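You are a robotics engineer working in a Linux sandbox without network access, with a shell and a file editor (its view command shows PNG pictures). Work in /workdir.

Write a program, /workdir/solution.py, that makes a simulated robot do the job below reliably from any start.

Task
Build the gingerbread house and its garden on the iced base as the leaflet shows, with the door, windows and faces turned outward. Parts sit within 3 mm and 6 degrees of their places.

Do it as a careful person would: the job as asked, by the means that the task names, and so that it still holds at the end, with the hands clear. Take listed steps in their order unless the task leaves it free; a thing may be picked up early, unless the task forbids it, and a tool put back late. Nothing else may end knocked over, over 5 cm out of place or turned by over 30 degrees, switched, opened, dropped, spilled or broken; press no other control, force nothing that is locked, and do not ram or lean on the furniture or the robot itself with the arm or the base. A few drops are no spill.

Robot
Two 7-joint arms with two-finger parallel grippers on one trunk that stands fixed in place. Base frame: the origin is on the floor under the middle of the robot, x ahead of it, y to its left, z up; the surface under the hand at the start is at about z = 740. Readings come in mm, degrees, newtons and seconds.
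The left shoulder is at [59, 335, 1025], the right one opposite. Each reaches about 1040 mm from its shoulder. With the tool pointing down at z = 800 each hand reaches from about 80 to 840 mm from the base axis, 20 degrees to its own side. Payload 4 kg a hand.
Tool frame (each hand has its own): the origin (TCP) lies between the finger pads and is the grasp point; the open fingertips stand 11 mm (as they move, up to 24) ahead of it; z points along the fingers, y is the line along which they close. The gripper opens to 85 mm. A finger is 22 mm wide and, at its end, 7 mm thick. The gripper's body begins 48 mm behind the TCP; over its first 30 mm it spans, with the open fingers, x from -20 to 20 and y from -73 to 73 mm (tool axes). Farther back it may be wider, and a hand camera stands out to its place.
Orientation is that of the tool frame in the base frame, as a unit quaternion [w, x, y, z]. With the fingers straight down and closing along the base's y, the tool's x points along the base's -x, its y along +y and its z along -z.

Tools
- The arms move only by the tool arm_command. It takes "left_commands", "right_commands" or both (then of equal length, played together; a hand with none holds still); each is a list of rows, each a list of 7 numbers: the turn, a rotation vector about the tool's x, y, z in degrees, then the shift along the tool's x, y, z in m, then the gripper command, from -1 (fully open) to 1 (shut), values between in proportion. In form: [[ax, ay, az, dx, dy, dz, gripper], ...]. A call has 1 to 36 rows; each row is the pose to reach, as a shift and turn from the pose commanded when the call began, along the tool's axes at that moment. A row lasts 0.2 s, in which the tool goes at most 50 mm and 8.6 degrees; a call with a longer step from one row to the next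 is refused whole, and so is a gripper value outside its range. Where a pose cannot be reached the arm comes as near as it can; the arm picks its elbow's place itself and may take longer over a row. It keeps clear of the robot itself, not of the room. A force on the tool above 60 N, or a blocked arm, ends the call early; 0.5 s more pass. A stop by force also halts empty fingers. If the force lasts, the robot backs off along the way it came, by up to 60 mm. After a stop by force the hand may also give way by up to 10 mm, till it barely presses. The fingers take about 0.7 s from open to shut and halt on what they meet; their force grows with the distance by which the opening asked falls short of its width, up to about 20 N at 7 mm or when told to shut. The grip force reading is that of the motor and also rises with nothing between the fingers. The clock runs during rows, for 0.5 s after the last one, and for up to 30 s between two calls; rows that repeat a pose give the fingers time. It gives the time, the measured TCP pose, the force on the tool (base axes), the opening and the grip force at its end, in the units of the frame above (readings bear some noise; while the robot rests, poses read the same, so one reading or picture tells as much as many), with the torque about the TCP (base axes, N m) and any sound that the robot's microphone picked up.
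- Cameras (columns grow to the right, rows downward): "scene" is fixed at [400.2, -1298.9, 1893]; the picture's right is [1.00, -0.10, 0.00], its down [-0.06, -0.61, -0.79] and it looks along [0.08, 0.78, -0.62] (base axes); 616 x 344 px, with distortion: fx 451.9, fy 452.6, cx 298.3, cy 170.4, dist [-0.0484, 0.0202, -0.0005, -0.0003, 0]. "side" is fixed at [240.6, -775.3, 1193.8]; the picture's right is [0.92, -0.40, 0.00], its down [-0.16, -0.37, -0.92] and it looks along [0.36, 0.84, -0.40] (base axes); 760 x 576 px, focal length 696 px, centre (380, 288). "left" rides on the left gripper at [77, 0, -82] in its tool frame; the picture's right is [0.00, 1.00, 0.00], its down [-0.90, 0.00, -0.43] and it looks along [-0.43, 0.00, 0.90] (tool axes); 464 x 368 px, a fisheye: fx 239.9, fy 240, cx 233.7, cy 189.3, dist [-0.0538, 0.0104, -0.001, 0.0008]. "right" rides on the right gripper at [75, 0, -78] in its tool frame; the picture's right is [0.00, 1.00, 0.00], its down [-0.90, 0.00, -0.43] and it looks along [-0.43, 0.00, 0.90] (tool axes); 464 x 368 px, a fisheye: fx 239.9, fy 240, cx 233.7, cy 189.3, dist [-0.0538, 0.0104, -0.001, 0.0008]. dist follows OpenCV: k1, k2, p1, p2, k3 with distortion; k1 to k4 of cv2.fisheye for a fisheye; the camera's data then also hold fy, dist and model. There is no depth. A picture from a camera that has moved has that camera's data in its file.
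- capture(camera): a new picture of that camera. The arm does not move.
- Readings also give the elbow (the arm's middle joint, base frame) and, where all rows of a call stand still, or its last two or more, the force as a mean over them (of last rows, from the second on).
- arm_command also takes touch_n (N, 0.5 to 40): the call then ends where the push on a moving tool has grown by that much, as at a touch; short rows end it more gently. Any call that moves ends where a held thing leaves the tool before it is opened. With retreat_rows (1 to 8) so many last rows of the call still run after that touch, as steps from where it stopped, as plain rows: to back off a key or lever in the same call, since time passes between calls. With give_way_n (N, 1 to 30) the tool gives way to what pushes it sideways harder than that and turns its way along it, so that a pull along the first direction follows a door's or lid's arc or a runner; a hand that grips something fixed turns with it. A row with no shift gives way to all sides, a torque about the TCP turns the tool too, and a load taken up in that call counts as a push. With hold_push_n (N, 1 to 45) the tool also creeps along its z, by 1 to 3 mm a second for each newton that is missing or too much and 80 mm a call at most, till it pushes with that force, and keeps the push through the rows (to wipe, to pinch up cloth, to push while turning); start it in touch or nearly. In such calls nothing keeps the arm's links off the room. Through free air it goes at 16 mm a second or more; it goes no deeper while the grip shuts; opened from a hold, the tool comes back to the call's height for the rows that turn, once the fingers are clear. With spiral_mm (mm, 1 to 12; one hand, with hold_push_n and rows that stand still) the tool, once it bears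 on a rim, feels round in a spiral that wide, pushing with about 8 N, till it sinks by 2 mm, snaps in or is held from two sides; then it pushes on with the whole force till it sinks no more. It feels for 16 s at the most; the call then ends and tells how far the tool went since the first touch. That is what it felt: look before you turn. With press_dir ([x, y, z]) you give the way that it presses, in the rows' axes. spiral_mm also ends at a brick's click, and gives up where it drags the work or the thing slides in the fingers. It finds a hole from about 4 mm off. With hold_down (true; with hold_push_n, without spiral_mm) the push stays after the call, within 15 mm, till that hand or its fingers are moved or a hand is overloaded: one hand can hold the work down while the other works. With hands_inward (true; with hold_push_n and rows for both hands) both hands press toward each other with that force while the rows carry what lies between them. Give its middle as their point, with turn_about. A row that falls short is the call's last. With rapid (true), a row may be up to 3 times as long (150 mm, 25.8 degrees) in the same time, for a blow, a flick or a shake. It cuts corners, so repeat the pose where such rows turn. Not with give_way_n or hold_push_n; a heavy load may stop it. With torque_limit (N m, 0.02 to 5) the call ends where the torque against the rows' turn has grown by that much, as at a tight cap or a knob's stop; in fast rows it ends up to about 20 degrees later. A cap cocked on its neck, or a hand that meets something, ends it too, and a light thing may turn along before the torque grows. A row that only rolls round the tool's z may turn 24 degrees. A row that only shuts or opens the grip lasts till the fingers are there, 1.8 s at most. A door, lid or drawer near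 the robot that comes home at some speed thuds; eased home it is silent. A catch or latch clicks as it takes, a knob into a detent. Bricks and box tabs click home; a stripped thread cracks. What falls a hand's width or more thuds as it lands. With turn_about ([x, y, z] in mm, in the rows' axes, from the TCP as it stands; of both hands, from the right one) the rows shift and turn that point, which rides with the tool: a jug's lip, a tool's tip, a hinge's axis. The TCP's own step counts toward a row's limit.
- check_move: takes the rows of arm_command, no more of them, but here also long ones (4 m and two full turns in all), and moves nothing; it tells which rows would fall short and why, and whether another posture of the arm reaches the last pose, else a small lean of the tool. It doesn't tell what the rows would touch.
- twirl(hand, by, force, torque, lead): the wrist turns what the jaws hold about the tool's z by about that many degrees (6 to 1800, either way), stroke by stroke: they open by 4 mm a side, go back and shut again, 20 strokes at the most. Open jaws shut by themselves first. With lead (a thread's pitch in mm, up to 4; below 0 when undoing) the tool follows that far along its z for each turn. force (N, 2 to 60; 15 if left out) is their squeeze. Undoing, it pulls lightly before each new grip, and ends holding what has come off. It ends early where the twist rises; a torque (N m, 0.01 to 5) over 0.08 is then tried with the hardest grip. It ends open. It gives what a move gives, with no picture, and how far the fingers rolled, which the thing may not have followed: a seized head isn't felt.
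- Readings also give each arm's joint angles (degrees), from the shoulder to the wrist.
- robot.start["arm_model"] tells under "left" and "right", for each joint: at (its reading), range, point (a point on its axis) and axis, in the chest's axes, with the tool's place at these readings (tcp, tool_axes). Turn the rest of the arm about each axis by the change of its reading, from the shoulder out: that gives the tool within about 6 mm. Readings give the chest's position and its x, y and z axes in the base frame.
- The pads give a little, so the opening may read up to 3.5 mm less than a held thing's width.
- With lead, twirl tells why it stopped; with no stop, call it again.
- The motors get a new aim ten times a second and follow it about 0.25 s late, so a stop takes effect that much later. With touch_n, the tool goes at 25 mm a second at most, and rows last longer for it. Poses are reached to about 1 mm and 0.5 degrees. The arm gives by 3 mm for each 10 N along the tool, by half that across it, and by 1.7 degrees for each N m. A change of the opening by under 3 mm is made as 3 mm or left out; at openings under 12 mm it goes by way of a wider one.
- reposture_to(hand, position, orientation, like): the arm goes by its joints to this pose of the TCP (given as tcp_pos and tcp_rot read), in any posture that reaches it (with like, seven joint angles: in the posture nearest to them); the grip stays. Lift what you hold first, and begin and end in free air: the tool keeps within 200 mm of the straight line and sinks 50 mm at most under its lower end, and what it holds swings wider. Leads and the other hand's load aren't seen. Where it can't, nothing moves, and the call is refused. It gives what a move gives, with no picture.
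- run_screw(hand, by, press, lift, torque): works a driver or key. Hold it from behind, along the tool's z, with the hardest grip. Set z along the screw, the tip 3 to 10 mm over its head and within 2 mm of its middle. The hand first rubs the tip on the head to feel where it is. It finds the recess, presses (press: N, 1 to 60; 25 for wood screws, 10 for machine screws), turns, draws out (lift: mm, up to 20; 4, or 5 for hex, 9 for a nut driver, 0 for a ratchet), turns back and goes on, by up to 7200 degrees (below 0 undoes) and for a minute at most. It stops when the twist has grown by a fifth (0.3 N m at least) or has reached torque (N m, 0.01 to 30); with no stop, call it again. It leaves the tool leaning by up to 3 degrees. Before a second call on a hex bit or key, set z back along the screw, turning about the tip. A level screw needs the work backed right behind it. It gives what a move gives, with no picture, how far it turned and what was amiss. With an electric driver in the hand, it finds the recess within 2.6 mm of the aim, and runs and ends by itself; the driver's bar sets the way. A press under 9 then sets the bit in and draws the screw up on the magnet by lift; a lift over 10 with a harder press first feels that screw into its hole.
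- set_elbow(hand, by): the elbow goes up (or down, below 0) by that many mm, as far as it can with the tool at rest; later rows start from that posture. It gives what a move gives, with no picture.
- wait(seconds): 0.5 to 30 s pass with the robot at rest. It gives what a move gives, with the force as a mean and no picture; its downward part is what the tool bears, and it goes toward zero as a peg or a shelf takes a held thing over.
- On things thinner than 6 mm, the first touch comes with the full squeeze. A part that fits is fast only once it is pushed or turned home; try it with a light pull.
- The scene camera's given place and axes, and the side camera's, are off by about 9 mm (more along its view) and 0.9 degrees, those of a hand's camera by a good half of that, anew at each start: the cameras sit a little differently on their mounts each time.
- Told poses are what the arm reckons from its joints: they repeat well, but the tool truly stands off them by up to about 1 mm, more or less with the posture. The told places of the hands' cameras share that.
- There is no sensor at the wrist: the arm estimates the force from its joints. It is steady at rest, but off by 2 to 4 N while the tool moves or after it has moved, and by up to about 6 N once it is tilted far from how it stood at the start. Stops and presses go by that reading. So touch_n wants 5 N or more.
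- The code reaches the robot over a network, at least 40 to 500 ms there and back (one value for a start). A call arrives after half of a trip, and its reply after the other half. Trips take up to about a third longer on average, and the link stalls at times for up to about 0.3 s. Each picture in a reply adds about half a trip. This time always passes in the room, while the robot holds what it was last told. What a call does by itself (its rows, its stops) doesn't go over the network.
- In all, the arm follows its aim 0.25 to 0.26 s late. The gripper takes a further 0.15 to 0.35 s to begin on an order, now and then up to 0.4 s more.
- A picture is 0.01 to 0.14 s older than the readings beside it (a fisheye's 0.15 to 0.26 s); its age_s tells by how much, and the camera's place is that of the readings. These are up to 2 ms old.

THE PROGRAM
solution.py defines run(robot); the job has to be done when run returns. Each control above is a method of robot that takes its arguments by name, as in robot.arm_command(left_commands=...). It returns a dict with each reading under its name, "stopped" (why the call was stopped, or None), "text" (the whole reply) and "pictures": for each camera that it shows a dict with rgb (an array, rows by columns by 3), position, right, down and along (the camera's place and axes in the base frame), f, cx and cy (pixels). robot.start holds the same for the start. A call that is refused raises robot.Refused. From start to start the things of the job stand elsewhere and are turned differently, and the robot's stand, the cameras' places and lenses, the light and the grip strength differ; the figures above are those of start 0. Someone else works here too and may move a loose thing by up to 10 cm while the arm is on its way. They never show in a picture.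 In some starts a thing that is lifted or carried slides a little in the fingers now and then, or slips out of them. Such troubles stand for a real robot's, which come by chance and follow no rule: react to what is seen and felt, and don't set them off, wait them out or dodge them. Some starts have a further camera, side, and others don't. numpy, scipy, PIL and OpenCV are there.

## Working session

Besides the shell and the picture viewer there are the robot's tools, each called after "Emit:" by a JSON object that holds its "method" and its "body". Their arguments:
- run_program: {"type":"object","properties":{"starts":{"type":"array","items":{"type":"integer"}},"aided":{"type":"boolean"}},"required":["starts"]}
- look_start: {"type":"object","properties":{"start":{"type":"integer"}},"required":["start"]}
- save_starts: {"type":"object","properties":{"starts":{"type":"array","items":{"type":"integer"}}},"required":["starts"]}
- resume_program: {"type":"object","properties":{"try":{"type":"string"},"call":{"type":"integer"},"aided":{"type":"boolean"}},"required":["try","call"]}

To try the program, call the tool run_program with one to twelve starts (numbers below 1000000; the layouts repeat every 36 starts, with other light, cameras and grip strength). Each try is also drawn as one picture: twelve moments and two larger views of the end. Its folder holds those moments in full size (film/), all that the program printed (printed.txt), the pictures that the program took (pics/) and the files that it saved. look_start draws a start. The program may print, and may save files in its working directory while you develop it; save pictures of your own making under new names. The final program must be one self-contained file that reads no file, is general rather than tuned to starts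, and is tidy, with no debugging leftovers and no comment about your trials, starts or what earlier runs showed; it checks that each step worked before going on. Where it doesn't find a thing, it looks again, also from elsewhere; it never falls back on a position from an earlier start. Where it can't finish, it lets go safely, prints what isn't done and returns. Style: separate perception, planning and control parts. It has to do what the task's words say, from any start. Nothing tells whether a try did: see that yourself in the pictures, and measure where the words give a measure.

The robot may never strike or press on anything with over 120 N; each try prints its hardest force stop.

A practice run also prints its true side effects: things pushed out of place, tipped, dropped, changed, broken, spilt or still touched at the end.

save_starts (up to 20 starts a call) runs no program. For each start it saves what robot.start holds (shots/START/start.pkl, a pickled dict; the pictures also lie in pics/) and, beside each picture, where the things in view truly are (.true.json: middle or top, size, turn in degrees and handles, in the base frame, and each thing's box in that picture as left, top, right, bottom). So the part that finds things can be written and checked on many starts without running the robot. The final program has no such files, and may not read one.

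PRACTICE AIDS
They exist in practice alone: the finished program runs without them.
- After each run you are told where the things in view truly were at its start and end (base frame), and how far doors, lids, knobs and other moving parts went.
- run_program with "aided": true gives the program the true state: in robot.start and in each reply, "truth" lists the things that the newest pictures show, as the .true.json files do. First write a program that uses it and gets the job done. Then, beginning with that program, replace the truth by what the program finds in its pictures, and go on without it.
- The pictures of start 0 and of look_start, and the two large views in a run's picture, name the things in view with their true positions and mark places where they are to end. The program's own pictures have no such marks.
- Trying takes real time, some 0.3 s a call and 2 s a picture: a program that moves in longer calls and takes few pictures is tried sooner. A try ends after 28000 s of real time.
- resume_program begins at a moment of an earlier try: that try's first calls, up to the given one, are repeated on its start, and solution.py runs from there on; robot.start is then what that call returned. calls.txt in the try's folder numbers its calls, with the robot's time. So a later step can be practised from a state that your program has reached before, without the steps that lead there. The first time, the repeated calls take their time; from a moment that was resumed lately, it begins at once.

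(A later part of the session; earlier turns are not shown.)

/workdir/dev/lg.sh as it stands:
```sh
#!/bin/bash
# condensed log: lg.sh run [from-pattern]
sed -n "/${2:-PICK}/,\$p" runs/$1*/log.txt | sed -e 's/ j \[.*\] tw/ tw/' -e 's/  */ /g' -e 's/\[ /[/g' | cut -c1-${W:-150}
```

```bash
cd /workdir && W=170 dev/lg.sh 017_start50 | grep -v "^ move\|^ look" | head -120
```

```text
PICK door gable left call 26 cost 0.8 lean 0 hold [-0. 0. 115.38 0. -0. 0. ] cpu 20
 fit door gable [0.32 -0.55 0.03 -0.38 0.02 -0.08] 89/129
 grip 32 left 6.4 6.8 4.0
PUT door gable call 33
 true held gingerbread door gable off [-1.62 -1.45 -1.18] yaw 99.0 98.4 tilt 0 0.1
 fit door gable [-0.63 -1.29 -0.31 0.24 -0.6 -0.21] 51/59
 fit base [0.06 -0.05 0. -0. -0. 0.01] 124/133
 fit base [0.19 -0.08 -0. -0. -0. 0.02] 124/133
 true held gingerbread door gable off [0.15 -0.29 -0.68] yaw 99.0 98.6 tilt 1 0.2
 fit door gable [-0.1 0.02 0.02 -0.1 -0.05 0.17] 52/59
 grip 40 left 15 14.9 0.0
 fit door gable [-0. 0.17 0. -0.24 -0.04 -0.02] 111/131
 DONE door gable est err [0.04 -0.22 0.5 0.02 -0.09 0.07]
 true gingerbread door gable off [-0.14 -0.05 0.21] yaw 98.0 98.4 tilt 0
PICK window gable left call 42 cost 2.4 lean 6 hold [0. -0. 115.38 0. -0. 180. ] cpu 22
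 fit window gable [0.38 0.31 0. 0.35 0.08 -0.32] 98/104
 grip 47 left 23 22.9 0.0
 grip 48 left 6.4 7.1 3.5
PUT window gable call 49
 true held gingerbread window gable off [0.35 -1.42 -1.41] yaw -82.0 -81.9 tilt 1 0.2
 fit window gable [-0.3 -1.66 -0.2 -0.36 -0.12 -0.04] 52/60
 fit base [0.07 -0.05 0. -0. -0. 0. ] 81/88
 fit base [0.82 -0.2 0. -0. 0. -0.1 ] 80/86
 true held gingerbread window gable off [0.51 0.49 -0.79] yaw -82.0 -81.9 tilt 1 0.2
 fit window gable [-0.08 0.37 -0. 0.05 -0.06 0.18] 53/60
 grip 55 left 15 14.9 0.2
 fit window gable [-0.27 0.2 0.03 0.37 -0.01 0.21] 109/129
 DONE window gable est err [-0.44 0.12 0.45 0.2 0.06 -0.22]
 true gingerbread window gable off [0.54 -0.08 0.21] yaw -82.0 -81.6 tilt 0
PICK rear wall left call 57 cost 0.0 lean 0 hold [-0. 0. 74.38 0. -0. 0. ] cpu 23
 fit rear wall [-0.05 0.08 -0. 0.21 -0.01 0.13] 93/111
 grip 63 left 6.4 7.1 2.8
PUT right wall call 64
 true held gingerbread wall off [0.51 -0.8 -0.58] yaw -171.0 -171.6 tilt 1 0.2
 fit rear wall [0.05 -0.59 -0.02 0.72 0.04 0.12] 27/33
 fit base [0.09 0.07 -0. 0. -0. 0.02] 163/181
 fit base [0.2 0.07 -0. 0. 0. 0.09] 162/181
 true held gingerbread wall off [-0.22 -0.3 -0.89] yaw -172.0 -171.6 tilt 0 0.3
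 fit rear wall [-0.18 0.32 -0.06 0.02 -0.15 -0.04] 22/24
 grip 70 left 15 14.9 0.0
 fit rear wall [0.05 -0. -0. 0.1 -0. 0.05] 42/51
 DONE right wall est err [0.21 0.77 0.18 -0.09 0.13 0.08]
 true gingerbread wall off [0.21 0.28 0.01] yaw -172.0 -171.6 tilt 0
PICK front wall left call 72 cost 0.0 lean 0 hold [0. -0. 74.38 0. -0. 180. ] cpu 24
 fit front wall [0.13 0.44 -0.01 0.42 0. -0.07] 78/87
 grip 77 left 6.4 7.1 3.1
PUT left wall call 78
 true held gingerbread wall off [3.68 -0.97 -0.61] yaw 9.0 8.8 tilt 0 0.1
 fit front wall [0.16 -0.57 0.07 0.59 0.07 -0.03] 17/32
 fit base [0.06 0.16 -0. 0. -0. 0.01] 151/181
 fit base [0.19 0.31 -0. 0. 0. 0.04] 151/181
 !! call 82 arm_command stopped in row 19 (left hand): the force on the tool changed by as much as was asked; the commanded pose now lies on the row's line, as far along 
 text: time_s: 175.3 | left_tcp_pos: [429.2, -72.5, 863.9] | left_tcp_rot: [0.008, 0.997, 0.078, -0.002] | left_ft_force: [0.6, -0.3, 0.6] | left_ft_torque: [0.15, 0.09, 
 true held gingerbread wall off [2.17 -0.23 -3.38] yaw 9.0 8.7 tilt 0 0.3
 fit front wall [0.6 0.46 0.02 0.02 0.61 0.06] 23/25
 grip 84 left 15 14.9 0.0
 fit front wall [0.53 0. -0.01 -0.04 0. 0.08] 60/64
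 DONE left wall est err [2.79 -0.7 34.63 -0.23 -0.44 0.31]
 true gingerbread wall off [3.15 -0.84 36.01] yaw 9.0 8.4 tilt 0
PICK first roof left call 86 cost 1.0 lean 0 hold [-1.48 -2.56 34.16 7.33 -12.69 59.69] cpu 25
 grip 91 left 17.8 19.5 5.1
PUT right roof call 92
 true held gingerbread roof off [-0.99 -2.55 -1.94] yaw 99.0 98.6 tilt 40 39.9
 fit first roof [-0.86 -1.79 -0.17 -0.57 0.07 -0.29] 166/218
 fit base [0.11 0.2 -0. 0. -0. 0.02] 136/137
 fit base [0.3 0.36 -0. 0. 0. 0. ] 136/137
 true held gingerbread roof off [-0.65 0.47 -1.81] yaw 98.0 98.3 tilt 40 40.2
 fit first roof [-0.11 0.27 -0.24 -0.22 -0.08 0.03] 163/207
 grip 98 left 27.2 27.3 0.1
 fit first roof [0.54 0.02 -0.35 0.06 0.24 0.24] 226/273
 DONE right roof est err [-0.1 0.19 0.01 0.13 0.57 0.2 ]
 true gingerbread roof off [-0. 0.36 1.25] yaw 99.0 98.4 tilt 40
PICK second roof right call 100 cost 1.2 lean 0 hold [0. 2.95 34.16 -10.99 -10.99 -89.51] cpu 27
 grip 107 right 17.8 19.5 4.6
PUT left roof call 108
 true held gingerbread roof off [-1.09 0.55 -0.81] yaw -81.0 -81.7 tilt 42 39.9
 fit second roof [-0.73 -0.03 0.16 1.59 -0.28 -0.76] 154/202
 fit base [0.01 0.03 -0. 0. 0. 0.01] 108/129
 fit base [-0.12 0.17 -0. 0. -0. 0.14] 106/128
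 !! call 112 arm_command stopped in row 3 (right hand): the force on the tool passed its limit at 60 N (the readings are from after the stop); the commanded pose is now t
 text: time_s: 231.2 | left_tcp_pos: [340.1, 430.6, 1039.7] | left_tcp_rot: [0.0, 0.977, -0.215, 0.0] | left_ft_force: [0.8, -0.9, 0.4] | left_ft_torque: [0.15, 0.12, 0.0
 true held gingerbread window gable off [-28.54 -14.31 98.85] yaw -82.0 -81.8 tilt 3 40.3
 fit second roof [0.36 3. 0.27 -0.52 0.12 0.06] 7/208
 grip 114 right 27.2 27.3 0.0
 fit second roof [0.46 -0.53 0.03 -1.93 0.01 -0.17] 32/260
 DONE left roof est err [2.51 2.1 23.27 -1.61 -0.17 -0.28]
 true gingerbread window gable off [-13.72 -48.22 -66.39] yaw -81.0 -81.6 tilt 8
PICK gingerbread man right call 116 cost 0.5 lean 0 hold [2.57 -0. 69.11 18.82 0. 179.01] cpu 28
 fit gingerbread man [0.1 0.2 0.03 0.15 -0.04 -0.16] 75/78
 grip 121 right 6.4 6.8 2.3
PUT gingerbread man call 122
 true held gingerbread man off [0.2 -0.78 0.04] yaw 99.0 98.7 tilt 1 0.2
 fit gingerbread man [-0.5 -0.56 -0.3 -0.01 -0.27 0. ] 34/51
 fit base [-0.01 0.03 -0. 0. -0. 0. ] 3/92
 fit base [5.07 6.62 -0. -0. 0. 0.9 ] 77/106
Traceback (most recent call last):
 File "solution.py", line 1609, in run
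 try: main(robot)
 ~~~~^^^^^^^
 File "solution.py", line 1616, in main
 begin(robot).build()
 ~~~~~~~~~~~~~~~~~~^^
 File "solution.py", line 1520, in build
 self.fill(places)
 ~~~~~~~~~^^^^^^^^
 File "solution.py", line 1514, in fill
 self.put(plan, self.base)
 ~~~~~~~~^^^^^^^^^^^^^^^^^
 File "solution.py", line 1563, in g
 r = f(*a, **k)
 File "solution.py", line 1482, in put
 raise Trouble("the base has moved")
<run_path>.Trouble: the base has moved

END sim 254.8 pics 38 cpu 28
```

View /workdir/runs/017_start50/film.png

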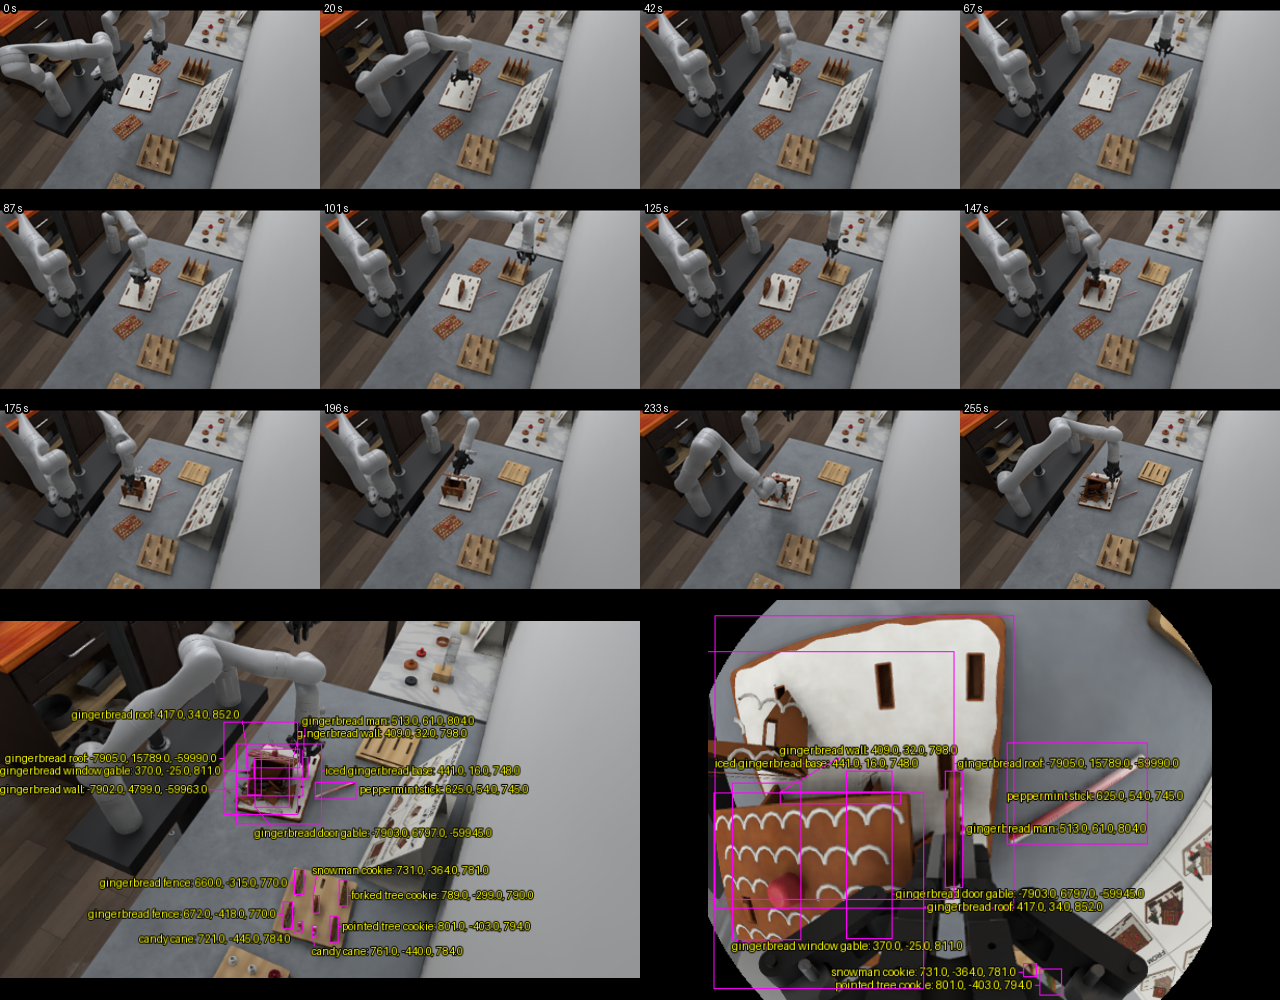

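```bash
cd /workdir && for r in 57 58; do echo == $r; W=140 dev/lg.sh 017_start$r | grep "PICK\|true\|!!\|DONE\|grip\|stick" | grep -v "grip.* 15 \|grip.* 27.2 "; done; grep -v "move" runs/017_start55/log.txt | head -50
```

```text
== 57
PICK door gable left call 26 cost 0.5 lean 0 hold [0. -0. 115.38 0. -0. 180. ] cpu 19
 grip 31 left 23 22.7 0.0
 grip 32 left 6.4 6.7 3.6
 true held gingerbread door gable off [0.39 0.27 -0.92] yaw 6.0 5.9 tilt 0 0.3
 true held gingerbread door gable off [-0.28 -1.17 0.01] yaw 6.0 5.4 tilt 0 0.0
 DONE door gable est err [0.33 0.21 0.14 0.3 -0.23 -0.22]
 true gingerbread door gable off [-0.52 0.88 0.21] yaw 6.0 5.6 tilt 0
PICK window gable left call 41 cost 2.0 lean 6 hold [-0. 0. 115.38 0. -0. 0. ] cpu 20
 grip 46 left 23 22.7 0.1
 grip 47 left 6.4 7.3 2.6
 true held gingerbread window gable off [1.81 -0.95 -0.63] yaw -174.0 -174.1 tilt 0 0.3
 true held gingerbread window gable off [-0.13 -1.29 -0.86] yaw -174.0 -174.2 tilt 1 0.1
 DONE window gable est err [0.03 0.55 0.54 0.09 -0.11 -0.02]
 true gingerbread window gable off [0.75 -0.39 0.21] yaw -174.0 -174.4 tilt 0
PICK front wall left call 56 cost 0.0 lean 0 hold [0. -0. 74.38 0. -0. 180. ] cpu 21
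 grip 61 left 6.4 7.3 2.0
 true held gingerbread wall off [-0.46 -0.76 -0.41] yaw -84.0 -84.4 tilt 0 0.2
 true held gingerbread wall off [-0.49 1.72 -0.51] yaw -84.0 -84.5 tilt 0 0.2
 DONE left wall est err [0.26 0.24 -0.5 -0.01 0.25 -0.24]
 true gingerbread wall off [-0.07 -0.93 0.01] yaw -84.0 -84.4 tilt 0
PICK rear wall left call 70 cost 0.0 lean 0 hold [-0. 0. 74.38 0. -0. 0. ] cpu 22
 grip 76 left 6.4 6.7 2.5
 true held gingerbread wall off [-0.41 -1.52 -0.19] yaw 96.0 95.4 tilt 1 0.2
 true held gingerbread wall off [-0.6 0.22 -0.58] yaw 96.0 95.4 tilt 0 0.2
 DONE right wall est err [-0.37 -0. 0.34 0.38 0.09 -0.48]
 true gingerbread wall off [0.2 0.43 0. ] yaw 95.0 95.6 tilt 0
PICK second roof right call 86 cost 1.1 lean 0 hold [-2.95 0. 34.16 -21.94 0. 178.66] cpu 24
 grip 93 right 17.8 19.9 3.8
 true held gingerbread roof off [1.96 0.45 -1.83] yaw -174.0 -174.3 tilt 39 39.8
 true held gingerbread roof off [0.93 0.17 -1.9 ] yaw -174.0 -174.2 tilt 40 39.8
 DONE left roof est err [0.15 -0.02 0.29 0.13 -0.18 -0.25]
 true gingerbread roof off [0.84 -0.97 1.96] yaw -174.0 -174.4 tilt 40
PICK first roof left call 102 cost 1.3 lean 0 hold [-5.55 0. 34.57 -42.02 0. 175.03] cpu 25
 grip 108 left 17.8 19.3 4.1
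 true held gingerbread roof off [2.36 0.23 -0.26] yaw 6.0 5.7 tilt 39 40.1
 true held gingerbread roof off [0.36 -0.81 -1.68] yaw 6.0 5.9 tilt 40 39.9
 DONE right roof est err [0.33 -0.17 0.45 -0.55 0.11 -0.26]
 true gingerbread roof off [-0.12 0.3 1.15] yaw 6.0 5.6 tilt 40
PICK gingerbread man right call 117 cost 0.6 lean 0 hold [2.57 -0. 69.11 18.82 0. 179.01] cpu 26
 grip 123 right 6.4 7.3 0.0
 true held gingerbread door gable off [-69.8 -58.07 8.57] yaw 6.0 5.7 tilt 0 0.1
 true held iced gingerbread base off [-32.26 -72.62 44.94] yaw 6.0 5.6 tilt 0 0.1
 DONE gingerbread man est err [1.47 -1.04 0.31 -0.59 -0.11 -0.1 ]
 true iced gingerbread base off [-40.89 73.04 -36.49] yaw 6.0 5.6 tilt 0
PICK snowman right call 132 cost 0.3 lean 0 hold [0. -0. 59.38 0. -0. 180. ] cpu 27
 grip 137 right 6.4 6.7 0.8
 true held snowman cookie off [-1.95 -0.44 0.13] yaw 6.0 5.4 tilt 1 0.2
 true held snowman cookie off [-1.55 -1.55 -0.22] yaw 6.0 5.7 tilt 1 0.1
 DONE snowman est err [0.77 1.2 0.47 1.32 -0.05 0.14]
 true snowman cookie off [-0.77 1.55 -0.5 ] yaw 6.0 5.6 tilt 0
PICK forked tree right call 146 cost 2.3 lean 6 hold [0. -0. 70.38 0. -0. 180. ] cpu 28
 grip 151 right 23 22.7 0.1
 grip 152 right 6.4 7.3 1.9
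 true held forked tree cookie off [-1.63 -1.04 -1.13] yaw 6.0 5.8 tilt 1 0.1
 true held forked tree cookie off [-0.96 -1.22 -1.24] yaw 6.0 5.7 tilt 0 0.2
 DONE forked tree est err [0.27 -0.36 -0.11 -0.06 0.14 0.16]
 true forked tree cookie off [-0.48 0.93 0. ] yaw 6.0 5.6 tilt 0
PICK peppermint stick left call 161 cost 2.8 lean 0 hold [12.07 0. 22.75 0. 12. 0. ] cpu 30
 stick (array([745. , 94.48, 745. ]), 87.4, 0.0)
 grip 167 left 9.1 8.4 0.0
 grip 168 left 24 24.4 0.0
PICK peppermint stick left call 169 cost 2.8 lean 0 hold [12.07 0. 22.75 0. 12. 0. ] cpu 30
 stick None
 stick (array([781.53, 51.95, 745. ]), 90.8, 0.0)
== 58
PICK door gable left call 29 cost 0.2 lean 0 hold [-0. 0. 115.38 0. -0. 0. ] cpu 20
 grip 34 left 23 22.7 0.0
 grip 35 left 6.4 7.3 4.6
 true held gingerbread door gable off [0.17 -3.46 0.05] yaw -178.0 -178.5 tilt 1 0.1
 true held gingerbread door gable off [0.57 -0.9 0.11] yaw -179.0 -178.9 tilt 0 0.3
 DONE door gable est err [-0.22 -0.74 0.54 -0.23 0.09 -0.33]
 true gingerbread door gable off [-0.3 -1.82 0.21] yaw -179.0 -178.7 tilt 0
PICK window gable left call 44 cost 1.3 lean 3 hold [0. -0. 115.38 0. -0. 180. ] cpu 21
 grip 49 left 23 22.7 0.0
 grip 50 left 6.4 7.3 3.9
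 true held gingerbread window gable off [3.19 -2.57 -0.38] yaw 2.0 1.4 tilt 0 0.2
 true held gingerbread window gable off [1.22 -1.49 -1.45] yaw 2.0 1.1 tilt 1 0.1
 DONE window gable est err [-0.31 0.67 0.93 0.22 0.18 -0.12]
 true gingerbread window gable off [-0.01 1.8 0.21] yaw 2.0 1.3 tilt 0
PICK front wall left call 59 cost 0.0 lean 0 hold [0. -0. 74.38 0. -0. 180. ] cpu 22
 grip 64 left 6.4 6.7 3.5
 true held gingerbread wall off [-1.79 -1.62 0. ] yaw -88.0 -88.6 tilt 0 0.1
 true held gingerbread wall off [-1.71 0.58 -0.09] yaw -88.0 -88.5 tilt 0 0.2
 DONE right wall est err [-0.63 -0.22 -0.04 -0.33 0.17 -0.02]
 true gingerbread wall off [-1.96 0.13 0.01] yaw -89.0 -88.7 tilt 0
PICK rear wall left call 73 cost 0.0 lean 0 hold [-0. 0. 74.38 0. -0. 0. ] cpu 23
 grip 79 left 6.4 6.7 4.1
 true held gingerbread wall off [-4.73 -1.52 0.35] yaw 92.0 91.5 tilt 1 0.2
 !! call 85 arm_command stopped in row 20 (left hand): the force on the tool changed by as much as was asked; the commanded pose now lies on
 true held gingerbread wall off [-4.52 -0.34 -4.3 ] yaw 91.0 91.1 tilt 0 0.2
 DONE left wall est err [0.1 -0.03 33.86 -0.13 -0.02 -0.11]
 true gingerbread wall off [4.66 -0.22 36. ] yaw 91.0 91.3 tilt 0
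PICK first roof left call 89 cost 0.8 lean 0 hold [0. 0. 32.21 -0. -0. -120. ] cpu 25
 grip 94 left 17.8 19.9 8.1
 true held gingerbread roof off [-4.23 0.9 -0.47] yaw -178.0 -178.5 tilt 40 40.2
 true held gingerbread roof off [-1.71 1.14 -1.1 ] yaw -179.0 -178.7 tilt 40 39.8
 DONE right roof est err [0.24 -0.53 -0.02 -0.21 -0.19 0.08]
 true gingerbread roof off [0.86 -1.96 1.98] yaw -179.0 -178.7 tilt 40
PICK second roof right call 103 cost 2.0 lean 0 hold [-0. -7.85 33.62 31.3 -31.3 85.99] cpu 26
 grip 109 right 17.8 19.6 4.4
 true held gingerbread roof off [-1.55 0.32 0.29] yaw 2.0 1.6 tilt 42 40.1
 !! call 114 arm_command stopped in row 4 (right hand): the force on the tool changed by as much as was asked; the commanded pose now lies o
 true held gingerbread roof off [-2.68 -0.7 -1.91] yaw 2.0 1.7 tilt 39 39.8
 DONE left roof est err [0.63 0.26 23.66 6.04 -1.12 0.65]
 true gingerbread wall off [16.43 3.68 -17.6 ] yaw 91.0 1.3 tilt 0
PICK gingerbread man right call 118 cost 0.4 lean 0 hold [2.57 0. 69.11 0. 12. 0. ] cpu 27
 grip 124 right 6.4 7.3 4.8
 true held gingerbread man off [-0.9 -1.18 -0.51] yaw -178.0 -178.6 tilt 1 0.2
 true held gingerbread man off [-1.66 -1.42 -0.24] yaw -178.0 -178.6 tilt 1 0.3
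 DONE gingerbread man est err [-0.58 0.27 1.15 0.07 0.45 0.16]
 true gingerbread man off [0.42 -1.47 0.51] yaw -178.0 -178.7 tilt 0
PICK snowman right call 133 cost 0.0 lean 0 hold [-0. 0. 59.38 0. -0. 0. ] cpu 29
 grip 138 right 6.4 6.7 3.4
 true held snowman cookie off [-1.31 -1.56 -0.43] yaw -178.0 -178.6 tilt 1 0.5
 true held snowman cookie off [-0.54 -0.98 1.24] yaw -178.0 -178.6 tilt 0 0.3
 DONE snowman est err [-0.51 1.33 0.61 1.24 0.08 -0.19]
 true snowman cookie off [0.3 -0.95 -0.49] yaw -178.0 -178.7 tilt 0
PICK forked tree right call 147 cost 0.8 lean 0 hold [-0. 0. 70.38 0. -0. 0. ] cpu 30
 grip 152 right 6.4 7.3 4.1
 true held forked tree cookie off [-0.57 -1.51 -0.01] yaw -178.0 -178.4 tilt 1 0.1
 true held forked tree cookie off [0.18 -0.95 0.33] yaw -179.0 -178.8 tilt 0 0.1
 DONE forked tree est err [-0.73 -0.14 0.1 -0.21 -0.09 -0.25]
 true forked tree cookie off [0.26 -0.93 0.01] yaw -179.0 -178.7 tilt 0
  look v003 left t 3.2
  look v004 right t 3.2
  locate base True [444.95  36.13 749.53] 16.4
  locate wall rack True [643.62 386.92 749.09] -91.6
  locate garden rack True [ 741.26 -297.61  753.59] -93.4
  locate first roof True [ 431.52 -260.5   734.68] -133.2
  locate second roof True [396.17 333.69 735.8 ] -92.1
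  locate leaflet True [786.98  87.72 740.1 ] -89.9
  look v007 right t 16.0
  look v009 right t 18.7
  look v011 right t 21.0
  look v013 right t 25.4
  look v015 right t 27.5
  look v018 left t 34.6
  look v020 left t 38.5
  look v022 left t 40.5
  look v024 left t 44.6
  look v026 left t 47.1
  cal False [0.96 0.96 0.95 0.01 0.03 0.04 0.02 0.   0.03 0.12 0.68 0.82] [443.77  45.82 759.91] 15.96 0.51 
     [ 9.94  7.05  6.14  0.63 -2.49  0.8  -0.15  0.12  0.3   0.06  0.06 -0.07  0.06] 
     [ 2.07  0.11 -5.96  0.39  0.57  0.44 -0.1  -0.23 -0.06 -0.24 -0.04  0.13 -0.  ]
  cal True [0.97 0.97 0.96 0.03 0.02 0.01 0.06 0.05 0.01 0.12 0.7  0.82] [440.44  43.9  756.  ] 16.2 0.0 
     [11.61  7.19  7.56  0.71 -2.49  0.24 -0.15  0.2   0.15  0.23 -0.12  0.08  0.04] 
     [ 0.59 -1.3  -6.33  0.22  0.67  0.15 -0.14  0.08  0.01 -0.02 -0.04 -0.02  0.  ]
  locate wall rack True [648.02 379.1  734.05] -92.7
  locate garden rack True [ 736.92 -290.71  755.84] -93.4
  locate first roof True [ 426.89 -253.44  737.9 ] -133.2
  locate second roof True [399.39 330.35 726.1 ] -93.5
  locate leaflet True [781.04  76.8  740.1 ] -89.6
  stick (array([634.76, 173.12, 745.  ]), -21.6, 0.0)
PICK door gable left call 26 cost 0.0 lean 0 hold [  0.    -0.   115.38   0.    -0.   180.  ] cpu 20
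  look v029 left t 63.4
  look v031 left t 65.2
  locate wall rack True [635.49 393.55 744.84] -93.0
PICK door gable left call 31 cost 0.0 lean 0 hold [  0.    -0.   115.38   0.    -0.   180.  ] cpu 21
  look v033 left t 67.7
  look v035 left t 70.0
  locate wall rack True [635.23 393.47 744.23] -93.0
PICK door gable left call 35 cost 0.0 lean 0 hold [  0.    -0.   115.38   0.    -0.   180.  ] cpu 22
  look v037 left t 73.0
  look v039 left t 74.8
  locate wall rack True [635.5  393.51 744.28] -93.0
PICK door gable left call 39 cost 0.0 lean 0 hold [  0.    -0.   115.38   0.    -0.   180.  ] cpu 23
  look v041 left t 77.3
  look v043 left t 79.6
  locate wall rack True [635.38 393.53 744.24] -93.0
PICK door gable left call 43 cost 0.0 lean 0 hold [  0.    -0.   115.38   0.    -0.   180.  ] cpu 24
  look v045 left t 82.6
  look v047 left t 84.4
  locate wall rack True [635.36 393.08 744.31] -93.0
```

```bash
cd /workdir && for f in runs/00[4-9]*/printed.txt runs/01[0-3]*/printed.txt; do echo "== $f $(wc -l < $f)"; done; cat dev/e5.py dev/e6.py dev/e7.py | cut -c1-220
```

```text
== runs/004_start0/printed.txt 12
== runs/005_start0/printed.txt 12
== runs/006_start3/printed.txt 18
== runs/007_start3/printed.txt 61
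== runs/008_start3/printed.txt 154
== runs/009_start12/printed.txt 72
== runs/009_start15/printed.txt 72
== runs/009_start2/printed.txt 72
== runs/009_start3/printed.txt 72
== runs/010_start15/printed.txt 0
== runs/010_start2/printed.txt 0
== runs/011_start3/printed.txt 0
== runs/012_start3/printed.txt 0
== runs/013_start3/printed.txt 0
def run(robot):
    L=Arm(robot,'left'); Rr=Arm(robot,'right')
    T=robot.start['truth']
    def find(n): return sorted([t for t in T if n in t['name'] and 'rack' not in t['name']],key=lambda t:t['centre'][0])
    jobs=[(L,find('wall')[0],-5,[9,8,7.5,7,6.5,6,5.5,5,4,3,2,1]),(Rr,find('fence')[0],2,[6.5]),(Rr,find('fence')[1],2,[5]),(Rr,find('d man')[0],2,[3.5]),(Rr,find('snow')[0],2,[2])]
    for A,t,dz,ws in jobs:
        R=Rz(t['yaw']+(180 if A is L else 0))@DOWN; p=np.array([*t['centre'][:2],t['foot_top_z'][1]+dz])
        A.g=1-2*20/85
        A.travel(p+[0,0,60],R); A.go(p,R,step=15); A.go(p,R)
        for w in ws:
            A.grip(w); txt=A.rep['text']; 
            print('  ##',t['name'],w,A.rep[A.h+'_gripper_width'],A.rep[A.h+'_finger_force'],A.rep[A.h+'_ft_force'],[l for l in txt.split('\n') if not l.startswith(('left','right','chest','time','truth'))])
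        A.go(p+[0,0,8],R,step=4); A.shot(); print('  ## lifted',A.rep[A.h+'_gripper_width'],A.rep[A.h+'_finger_force']); A.go(p,R,step=4)
        A.grip(20); A.go(p+[0,0,60],R)
def run(robot):
    L=Arm(robot,'left'); Rr=Arm(robot,'right')
    T=robot.start['truth']
    def find(n): return sorted([t for t in T if n in t['name'] and 'rack' not in t['name']],key=lambda t:t['centre'][0])
    def seq(A,ws):
        A.g=1-2*ws[-1]/85
        A.take(robot.arm_command(**{A.h+'_commands':[[0,0,0,0,0,0,1-2*w/85] for w in ws]}))
        return (A.rep[A.h+'_gripper_width'],A.rep[A.h+'_finger_force'])+(('CRASH',) if 'crash' in A.rep['text'] else ())
    jobs=[(L,find('wall')[0],-5,[[6.5],[3.3]]),(L,find('door')[0],-8,[[6.0]]),(Rr,find('fence')[0],2,[list(np.linspace(13,4,10))]),(Rr,find('fence')[1],2,[[6.5],[1.5]]),(Rr,find('d man')[0],2,[[10],[6.2]]),(Rr,find('snow
    for A,t,dz,calls in jobs:
        R=Rz(t['yaw']+(180 if A is L else 0))@DOWN; p=np.array([*t['centre'][:2],t['foot_top_z'][1]+dz])
        A.g=1-2*16/85
        A.travel(p+[0,0,60],R); A.go(p,R,step=15); A.go(p,R)
        o=[]
        for k in range(6):
            o.append([seq(A,c) for c in calls]); seq(A,[16])
            if 'CRASH' in str(o): break
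        print('##',t['name'],np.round(np.concatenate(calls),1)[-2:],o)
        A.go(p+[0,0,70],R)
def tr(robot,*names):
    rep=robot.capture(camera='scene')
    for t in rep['truth']:
        if any(n in t['name'] for n in names): print('   T',t['name'],t['centre'],t['yaw'],t['tilt'],t['foot_top_z'])
def drag(robot,A,p,ztop,yaw,w,d,N,turn=0,names=()):
    R=Rz(yaw)@DOWN; tip=24 if w<30 else 19
    A.g=1-2*w/85
    A.travel([p[0],p[1],ztop+tip+90],R); A.go([p[0],p[1],ztop+tip+4],R)
    A.go(A.p+[0,0,-10],R,step=5,touch_n=6); print(A.rep['text'][:300])
    A.go(A.p,R,hold=4,hold_push_n=N)
    A.go(A.p+[d[0],d[1],0],Rz(turn)@R,step=6,hold_push_n=N); print(A.rep['text'][:300])
    A.go(A.p+[0,0,90]); tr(robot,*names)
def run(robot):
    L=Arm(robot,'left'); Rr=Arm(robot,'right')
    tr(robot,'gable','tree','base','roof','stick')
    drag(robot,L,[593,359],758,0,14,[-30,0],10,names=('gable','wall'))
    drag(robot,L,[593-30,359],758,0,14,[-30,0],20,names=('gable','wall'))
    L.travel([450,350,1050],DOWN)
    drag(robot,Rr,[600,-280],758,0,14,[-30,0],10,names=('tree','fence'))
    drag(robot,Rr,[498,71],756,0,60,[0,-35],7,names=('base',))
    drag(robot,Rr,[498,36],756,0,60,[0,-35],12,10,names=('base',))
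    R=Rz(10)@DOWN
    for w in (20,19,18,16,0):
        Rr.g=1-2*34/85
        Rr.travel([371,-225,830],R); Rr.go([371,-225,772],R,step=15); Rr.grip(w); print(Rr.rep['text'][:200])
        Rr.go([371,-225,830],R,step=15); Rr.go([371,-225,860],Rz(10)@Ry(40)@DOWN); tr(robot,'roof')
        Rr.go([371,-225,830],R); Rr.go([371,-225,772],R,step=15); Rr.grip(34); print('crash' in Rr.rep['text'])
    Rr.go([371,-225,900],R)
    R=Rz(-163+90)@DOWN
    L.g=1-2*24/85
    L.travel([700,87,900],R); L.go([751,87,800],R); L.go([751,87,765.5],R,step=12); L.grip(0); print(L.rep['text'][:200])
    L.go([730,87,850],R); L.shot('stick'); tr(robot,'stick'); L.go([751,87,766],R,step=15); L.grip(24); L.go([700,87,900],R)
```

```bash
cd /workdir && W=200 dev/lg.sh 017_start50 "PICK front wall" | head -22; W=200 dev/lg.sh 017_start58 "PICK rear wall" | head -22; W=200 dev/lg.sh 017_start57 "PICK gingerbread man" | head -14; tail -5 runs/017_start50/calls.txt | cut -c1-300
```

```text
PICK front wall left call 72 cost 0.0 lean 0 hold [0. -0. 74.38 0. -0. 180. ] cpu 24
 move 73 left [662.99 333.85 875.38] err [-0.6 0.47 0.41 -0.25 0.1 -0.04] F [0.3, 0.1, 0.6] w 22.9 0.2 tw 80 t 155.7 
 look v074 left t 155.7
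 fit front wall [0.13 0.44 -0.01 0.42 0. -0.07] 78/87
 move 75 left [662.91 334.28 860.37] err [0.26 0.35 0.21 0.15 -0.14 0.15] F [-0.2, 0.1, -0.9] w 22.9 0.1 tw 80 t 157.5 
 move 76 left [662.91 334.29 820.37] err [0.01 0.17 0.39 0.15 -0.14 0.16] F [-0.7, 0.0, 1.0] w 22.9 0.0 tw 79 t 161.0 
 grip 77 left 6.4 7.1 3.1
 move 78 left [662.7 334.28 835.18] err [-0.11 0.39 -0.09 0.11 -0.1 0.1 ] F [1.0, -1.2, -0.7] w 6.8 3.7 tw 79 t 164.2 
PUT left wall call 78
 move 79 left [425.8 -72.43 918.18] err [1.64 0.26 -1.41 -0.13 0.06 -0.38] F [-0.4, -0.7, 1.5] w 6.8 2.9 tw -69 t 168.7 
 look v080 left t 168.7
 true held gingerbread wall off [3.68 -0.97 -0.61] yaw 9.0 8.8 tilt 0 0.1
 fit front wall [0.16 -0.57 0.07 0.59 0.07 -0.03] 17/32
 fit base [0.06 0.16 -0. 0. -0. 0.01] 151/181
 fit base [0.19 0.31 -0. 0. 0. 0.04] 151/181
 move 81 left [425.58 -72.85 913.26] err [1.34 0.93 -1.22 -0.21 -0.15 -0.29] F [0.0, -0.4, -0.3] w 6.8 3.5 tw -69 t 170.7 
 !! call 82 arm_command stopped in row 19 (left hand): the force on the tool changed by as much as was asked; the commanded pose now lies on the row's line, as far along as the tool got []
 text: time_s: 175.3 | left_tcp_pos: [429.2, -72.5, 863.9] | left_tcp_rot: [0.008, 0.997, 0.078, -0.002] | left_ft_force: [0.6, -0.3, 0.6] | left_ft_torque: [0.15, 0.09, 0.01] | left_gripper_width: 7.
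 move 82 left [425.73 -72.56 830.46] err [0.96 0.9 -34.44 -0.15 -0.12 -0.19] F [0.6, -0.3, 0.6] w 7.1 3.4 tw -70 t 175.3 stopped in row 19 (left hand): the force on the tool changed by as much as was 
 look v083 left t 175.3
 true held gingerbread wall off [2.17 -0.23 -3.38] yaw 9.0 8.7 tilt 0 0.3
 fit front wall [0.6 0.46 0.02 0.02 0.61 0.06] 23/25
PICK rear wall left call 73 cost 0.0 lean 0 hold [-0. 0. 74.38 0. -0. 0. ] cpu 23
 move 75 left [669.82 297.75 875.38] err [0.22 1.42 0.84 0.49 0.07 0.18] F [-1.2, -0.3, 0.4] w 22.7 0.0 tw -103 t 143.9 
 look v076 left t 143.9
 fit rear wall [-0.17 -0.79 -0.03 -0.65 -0. 0.01] 84/111
 move 77 left [669.01 297.49 860.35] err [-1.14 0.78 0.41 -0.16 -0.25 0.04] F [-1.6, 0.1, -0.1] w 22.7 0.1 tw -103 t 145.2 
 move 78 left [669.01 297.49 820.35] err [0.32 0.32 0.25 -0.16 -0.26 -0.04] F [-0.6, -0.5, 1.1] w 22.7 0.1 tw -104 t 148.4 
 grip 79 left 6.4 6.7 4.1
 move 80 left [669.43 297.6 835.19] err [0.12 0.28 -0.02 0.05 0.31 -0.03] F [-1.1, -2.1, -1.7] w 6.7 3.8 tw -104 t 151.2 
PUT left wall call 80
 move 82 left [562.86 -76.42 918.22] err [0.5 0.36 -0.36 0.16 -0.05 -0.18] F [-0.9, -0.7, -0.8] w 6.7 4.2 tw 42 t 158.0 
 look v083 left t 158.0
 true held gingerbread wall off [-4.73 -1.52 0.35] yaw 92.0 91.5 tilt 1 0.2
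 fit rear wall [-0. -0.94 0.11 -0.05 -0.11 -0.13] 29/34
 fit base [0.01 0.05 -0. 0. 0. 0.01] 93/112
 fit base [0.23 0.14 0. -0. 0. 0.18] 94/112
 move 84 left [561.91 -76.46 913.33] err [-0.54 0.57 0.24 0.19 -0.08 0.27] F [-1.1, -1.3, -0.8] w 6.7 4.4 tw 42 t 159.6 
 !! call 85 arm_command stopped in row 20 (left hand): the force on the tool changed by as much as was asked; the commanded pose now lies on the row's line, as far along as the tool got []
 text: time_s: 164.2 | left_tcp_pos: [562.4, -74.3, 863.3] | left_tcp_rot: [0.0, 0.714, -0.7, 0.002] | left_ft_force: [0.6, -2.5, -1.6] | left_ft_torque: [0.47, 0.21, 0.03] | left_gripper_width: 6.7 |
 move 85 left [561.67 -76.56 830.53] err [0.33 -0.07 -33.52 0.13 -0.05 0.19] F [0.6, -2.5, -1.6] w 6.7 4.1 tw 41 t 164.2 stopped in row 20 (left hand): the force on the tool changed by as much as was 
 look v086 left t 164.2
 true held gingerbread wall off [-4.52 -0.34 -4.3 ] yaw 91.0 91.1 tilt 0 0.2
 fit rear wall [0. -0.05 -0.14 -0. 0.07 -0.21] 24/29
PICK gingerbread man right call 117 cost 0.6 lean 0 hold [2.57 -0. 69.11 18.82 0. 179.01] cpu 26
 move 118 left [340. 430. 1040.] err [-1.7 -0.38 1.21 -0.22 0.15 -0.01] F [0.5, -0.8, 0.8] w 27.2 0.0 tw -40 t 260.5 
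 move 119 right [734.11 -215.88 879.94] err [0.07 0.36 1.33 -0.04 0.13 0.21] F [0.9, -1.5, 1.4] w 23.5 0.1 tw 97 t 265.8 
 look v120 right t 265.8
 fit gingerbread man [-0.03 0.7 0.03 0.85 -0.04 -0.14] 68/78
 move 121 right [734.81 -216.14 867.13] err [0.37 -0.13 -0.07 -0.08 0.21 -0.04] F [0.9, -1.3, 1.6] w 23.5 0.1 tw 97 t 267.7 
 move 122 right [734.81 -216.16 827.13] err [0.06 0.68 0.71 0.1 -0.27 0.03] F [1.0, -1.4, 1.6] w 23.5 0.0 tw 96 t 271.2 
 grip 123 right 6.4 7.3 0.0
 move 124 right [734.2 -216.2 841.62] err [0.19 -0.19 -0.15 0.07 -0.19 0.01] F [0.9, -1.8, 0.4] w 7.3 0.1 tw 96 t 274.5 
PUT gingerbread man call 124
 move 125 right [549.44 -70.42 844.6 ] err [-0.34 0.18 0.25 0.05 -0.12 -0.04] F [1.6, -3.9, 1.4] w 7.3 0.0 tw 29 t 278.4 
 look v126 right t 278.4
 true held gingerbread door gable off [-69.8 -58.07 8.57] yaw 6.0 5.7 tilt 0 0.1
 fit gingerbread man [0.06 0.32 -0.03 -0.08 0.07 0.04] 12/52
121 246.2 s arm_command
122 247.8 s arm_command
123 253.2 s arm_command
124 254.8 s arm_command
125 255.1 s capture
```

```bash
cd /workdir && grep "##" runs/008_start3/printed.txt | cut -c1-170; for r in runs/009*; do echo $r; grep "##" $r/printed.txt | cut -c1-330; done; grep -h "  grip" runs/015*/log.txt runs/017*/log.txt | awk '{print $4,$5,$6}' | sort -n | awk '{a[$1]=a[$1]" "$2"/"$3} END{for(k in a) print k":"a[k]}' | sort -n | cut -c1-900
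```

```text
runs/009_start12
  ## gingerbread wall 9 9.1 0.1 [-0.4, -0.3, 0.7] []
  ## gingerbread wall 8 9.1 0.1 [-0.7, -0.3, 0.5] []
  ## gingerbread wall 7.5 9.1 0.0 [-0.6, -0.6, 0.6] []
  ## gingerbread wall 7 7.2 2.2 [-0.5, -0.2, 0.4] []
  ## gingerbread wall 6.5 7.2 2.2 [-0.6, -0.2, 0.7] []
  ## gingerbread wall 6 7.2 2.6 [-0.4, -0.5, 0.4] []
  ## gingerbread wall 5.5 4.8 0.0 [-0.5, -0.2, 0.5] ['heard: crash', 'stopped in row 2 (left hand): the held thing left the tool; the commanded pose is now the measured one']
  ## gingerbread wall 5 4.8 0.1 [-0.6, -0.5, 0.6] []
  ## gingerbread wall 4 4.8 0.2 [-0.4, -0.4, 0.5] []
  ## gingerbread wall 3 3.1 0.1 [-0.5, -0.2, 0.7] []
  ## gingerbread wall 2 3.1 0.0 [-0.5, -0.3, 0.8] []
  ## gingerbread wall 1 0.0 28.7 [-0.5, -0.4, 0.5] []
  ## lifted 0.0 29.2
  ## gingerbread fence 6.5 6.7 3.4 [0.1, -0.2, 0.9] []
  ## lifted 6.7 4.2
  ## gingerbread fence 5 7.2 4.2 [1.2, -1.7, 0.9] []
  ## lifted 6.7 4.0
  ## gingerbread man 3.5 7.2 10.0 [3.3, -0.8, 1.6] []
  ## lifted 7.2 10.2
  ## snowman cookie 2 8.9 23.4 [2.1, 0.1, 1.6] ['heard: crash']
  ## lifted 8.9 23.7
runs/009_start15
  ## gingerbread wall 9 10.0 0.1 [-1.6, 0.0, 0.7] []
  ## gingerbread wall 8 8.0 0.0 [-1.7, -0.1, 0.7] []
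  ## gingerbread wall 7.5 8.0 0.1 [-1.6, 0.1, 0.7] []
  ## gingerbread wall 7 8.0 0.1 [-1.6, 0.0, 0.8] []
  ## gingerbread wall 6.5 8.0 0.0 [-1.7, 0.0, 0.6] []
  ## gingerbread wall 6 7.2 1.3 [-1.8, 0.1, 0.9] []
  ## gingerbread wall 5.5 4.8 0.0 [-0.3, 1.0, 0.1] ['heard: crash']
  ## gingerbread wall 5 4.8 0.0 [-0.3, 1.1, 0.1] []
  ## gingerbread wall 4 4.8 0.0 [-0.3, 1.0, 0.0] []
  ## gingerbread wall 3 2.8 0.1 [-0.4, 1.0, 0.1] []
  ## gingerbread wall 2 2.8 0.0 [-0.3, 0.9, 0.2] []
  ## gingerbread wall 1 0.0 21.8 [-0.3, 1.0, 0.0] []
  ## lifted 0.0 21.7
  ## gingerbread fence 6.5 6.8 2.1 [0.1, -3.1, 0.2] []
  ## lifted 6.8 1.8
  ## gingerbread fence 5 15.2 27.1 [1.4, -1.2, -2.0] ['heard: crash']
  ## lifted 15.2 27.1
  ## gingerbread man 3.5 6.8 9.5 [0.3, -1.9, -0.3] []
  ## lifted 6.8 9.9
  ## snowman cookie 2 6.8 14.1 [0.9, 0.7, -0.3] []
  ## lifted 6.8 13.6
runs/009_start2
  ## gingerbread wall 9 8.5 0.0 [-0.1, 0.3, -1.6] []
  ## gingerbread wall 8 8.5 0.0 [-0.2, 0.3, -1.6] []
  ## gingerbread wall 7.5 8.5 0.0 [-0.2, 0.3, -1.6] []
  ## gingerbread wall 7 8.5 0.0 [-0.2, 0.3, -1.6] []
  ## gingerbread wall 6.5 7.2 0.4 [-0.2, 0.3, -1.6] []
  ## gingerbread wall 6 1.5 0.1 [-0.2, 0.4, -1.6] ['heard: crash', 'stopped in row 2 (left hand): the held thing left the tool; the commanded pose is now the measured one']
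  ## gingerbread wall 5.5 6.0 0.0 [-0.3, 0.3, -1.6] []
  ## gingerbread wall 5 6.0 0.0 [-0.2, 0.4, -1.5] []
  ## gingerbread wall 4 3.5 0.1 [-0.3, 0.4, -1.6] []
  ## gingerbread wall 3 3.5 0.0 [-0.3, 0.4, -1.5] []
  ## gingerbread wall 2 9.2 0.9 [-0.3, 0.4, -1.5] []
  ## gingerbread wall 1 0.0 34.9 [-0.3, 0.4, -1.6] []
  ## lifted 0.0 34.0
  ## gingerbread fence 6.5 7.2 3.7 [-1.1, -0.8, 0.3] []
  ## lifted 6.8 2.4
  ## gingerbread fence 5 8.8 21.2 [0.2, -0.5, -1.7] ['heard: crash']
  ## lifted 8.8 21.9
  ## gingerbread man 3.5 8.5 23.6 [1.6, -1.0, 0.0] ['heard: crash']
  ## lifted 8.5 23.7
  ## snowman cookie 2 6.8 40.0 [1.1, -0.8, -0.3] ['heard: crash']
  ## lifted 6.8 40.8
runs/009_start3
  ## gingerbread wall 9 8.0 0.1 [-0.8, -1.9, -0.9] []
  ## gingerbread wall 8 8.0 0.1 [-0.8, -1.9, -0.9] []
  ## gingerbread wall 7.5 8.0 0.1 [-0.9, -1.8, -0.9] []
  ## gingerbread wall 7 8.0 0.1 [-0.8, -1.9, -0.9] []
  ## gingerbread wall 6.5 8.0 0.0 [-0.9, -2.0, -0.8] []
  ## gingerbread wall 6 7.2 3.9 [-0.7, -1.7, -1.1] []
  ## gingerbread wall 5.5 7.2 3.7 [-0.8, -1.7, -0.9] []
  ## gingerbread wall 5 5.6 0.3 [-0.8, -1.8, -0.9] ['heard: crash', 'stopped in row 2 (left hand): the held thing left the tool; the commanded pose is now the measured one']
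  ## gingerbread wall 4 4.0 0.1 [-0.7, -1.9, -0.8] []
  ## gingerbread wall 3 4.0 0.0 [-0.8, -1.9, -0.9] []
  ## gingerbread wall 2 9.6 1.2 [-0.8, -1.8, -0.9] []
  ## gingerbread wall 1 0.0 23.6 [-0.8, -1.9, -0.9] []
  ## lifted 0.0 22.5
  ## gingerbread fence 6.5 6.8 3.5 [-0.3, -2.2, -0.5] []
  ## lifted 6.8 3.3
  ## gingerbread fence 5 14.8 29.2 [-0.5, -2.0, 1.0] ['heard: crash']
  ## lifted 14.8 29.1
  ## gingerbread man 3.5 11.2 29.0 [-1.6, -1.4, 1.0] ['heard: crash']
  ## lifted 11.2 28.8
  ## snowman cookie 2 7.2 26.4 [-0.8, -2.9, 1.2] ['heard: crash']
  ## lifted 6.8 26.9
0: 6.1/42.4
6.4: 6.1/0.0 6.7/0.8 6.7/2.5 6.7/3.4 6.7/3.5 6.7/3.6 6.7/4.1 6.8/2.3 6.8/2.7 6.8/4.0 6.8/4.1 6.8/4.3 6.8/6.7 7.1/1.4 7.1/2.8 7.1/3.1 7.1/3.5 7.1/4.6 7.1/5.0 7.1/5.1 7.3/0.0 7.3/1.9 7.3/2.0 7.3/2.6 7.3/3.9 7.3/4.1 7.3/4.6 7.3/4.8
9.1: 8.4/0.0
15: 14.8/0.0 14.8/0.1 14.8/0.1 14.8/0.1 14.8/0.1 14.8/0.1 14.8/0.1 14.8/0.1 14.8/0.1 14.8/0.2 14.8/0.2 14.8/0.2 14.8/0.2 14.9/0.0 14.9/0.0 14.9/0.0 14.9/0.2 15.0/0.0 15.0/0.0 15.0/0.0 15.0/0.0 15.0/0.0 15.0/0.1 15.0/0.2 15.1/0.1 15.3/0.1
17.5: 19.7/7.2 20.4/12.3
17.8: 19.3/4.1 19.5/4.6 19.5/5.1 19.6/4.4 19.9/3.8 19.9/8.1
18: 18.0/0.1
23: 22.7/0.0 22.7/0.0 22.7/0.0 22.7/0.1 22.7/0.1 22.9/0.0
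24: 24.4/0.0
27.2: 26.9/0.1 27.2/0.0 27.3/0.0 27.3/0.1 27.7/0.1 28.0/0.6
28: 27.5/0.0 28.6/0.2
```

```bash
cd /workdir && ls runs/010_start15 runs/010_start2 runs/011_start3 runs/013_start3 | head -40; for r in runs/010* runs/011* runs/012* runs/013*; do echo $r; cat $r/*.txt | grep "##\|crash" | cut -c1-400 | head -12; done
```

```text
runs/010_start15:
calls.txt
film
film.png
log.txt
pics
printed.txt
solution.py

runs/010_start2:
calls.txt
film
film.png
log.txt
pics
printed.txt
solution.py

runs/011_start3:
calls.txt
cane_0.pkl
cane_grasp.pkl
cane_hover.pkl
cane_own.pkl
door_0.pkl
door_1.pkl
door_grasp.pkl
door_hover.pkl
door_own.pkl
fence_0.pkl
fence_grasp.pkl
fence_hover.pkl
fence_own.pkl
film
film.png
fork_0.pkl
fork_1.pkl
fork_grasp.pkl
fork_hover.pkl
fork_own.pkl
runs/010_start15
## gingerbread wall [6.5 3.3] [[(6.8, 1.6), (4.0, 0.1, 'CRASH')]]
## gingerbread door gable [6.] [[(6.8, 2.4)], [(6.8, 2.7)], [(6.8, 2.5)], [(6.8, 2.0)], [(6.8, 2.2)], [(6.8, 2.7)]]
## gingerbread fence [5. 4.] [[(14.0, 24.5, 'CRASH')]]
## gingerbread fence [6.5 1.5] [[(7.6, 0.1), (9.2, 27.1, 'CRASH')]]
## gingerbread man [10.   6.2] [[(9.2, 0.0), (6.8, 0.8)], [(10.0, 0.1), (6.8, 1.5)], [(10.0, 0.0), (6.8, 2.8)], [(9.6, 0.1), (6.8, 1.1)], [(10.0, 0.0), (7.2, 0.1)], [(10.0, 0.0), (6.8, 2.0)]]
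## snowman cookie [7.5 4. ] [[(7.6, 0.2), (6.8, 7.9)], [(7.2, 0.0), (6.8, 23.2, 'CRASH')]]
## forked tree cookie [6.7] [[(6.8, 2.2)], [(6.8, 2.7)], [(6.8, 2.9)], [(6.8, 2.5)], [(6.8, 2.8)], [(6.8, 3.2)]]
runs/010_start2
## gingerbread wall [6.5 3.3] [[(7.2, 3.6), (4.0, 0.1, 'CRASH')]]
## gingerbread door gable [6.] [[(6.8, 3.9)], [(6.8, 3.9)], [(6.8, 4.2)], [(6.8, 4.1)], [(6.8, 3.9)], [(6.8, 4.2)]]
## gingerbread fence [5. 4.] [[(14.8, 43.2, 'CRASH')]]
## gingerbread fence [6.5 1.5] [[(7.2, 2.1), (8.5, 43.6, 'CRASH')]]
## gingerbread man [10.   6.2] [[(10.0, 0.1), (7.2, 5.6)], [(9.5, 0.1), (7.2, 6.3)], [(9.2, 0.1), (6.8, 0.7)], [(10.0, 0.0), (6.8, 2.4)], [(9.5, 0.0), (6.8, 3.1)], [(9.5, 0.1), (6.8, 5.5)]]
## snowman cookie [7.5 4. ] [[(24.8, 25.8), (24.8, 24.8)], [(24.8, 25.0), (24.8, 25.0)], [(24.5, 25.7), (24.5, 25.5)], [(24.5, 24.6), (24.5, 25.1)], [(24.5, 25.1), (24.5, 25.3)], [(24.5, 24.9), (24.5, 25.7)]]
## forked tree cookie [6.7] [[(24.5, 24.7)], [(24.5, 25.1)], [(24.5, 24.9)], [(24.5, 25.3)], [(24.5, 25.2)], [(24.5, 25.0)]]
runs/011_start3
## push 814.9 [-1.8, -1.2, 1.9] False
## push 813.5 [-1.3, -1.2, 1.8] False
## push 811.3 [-0.9, -1.7, 1.1] False
## push 810.4 [-1.0, -1.7, 1.4] False
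## push 808.8 [-1.0, -1.4, 1.9] False
## push 807.3 [-0.6, -1.7, 2.2] False
## push 830.4 [-0.9, -2.9, 3.1] False
## push 830.1 [-1.1, -3.1, 4.7] False
## push 829.4 [-0.8, -2.9, 7.7] False
## push 826.7 [-0.9, -1.8, 5.2] False
## push 825.3 [0.3, -2.6, 4.6] False
## push 823.4 [0.3, -2.4, 4.2] False
runs/012_start3
runs/013_start3
```

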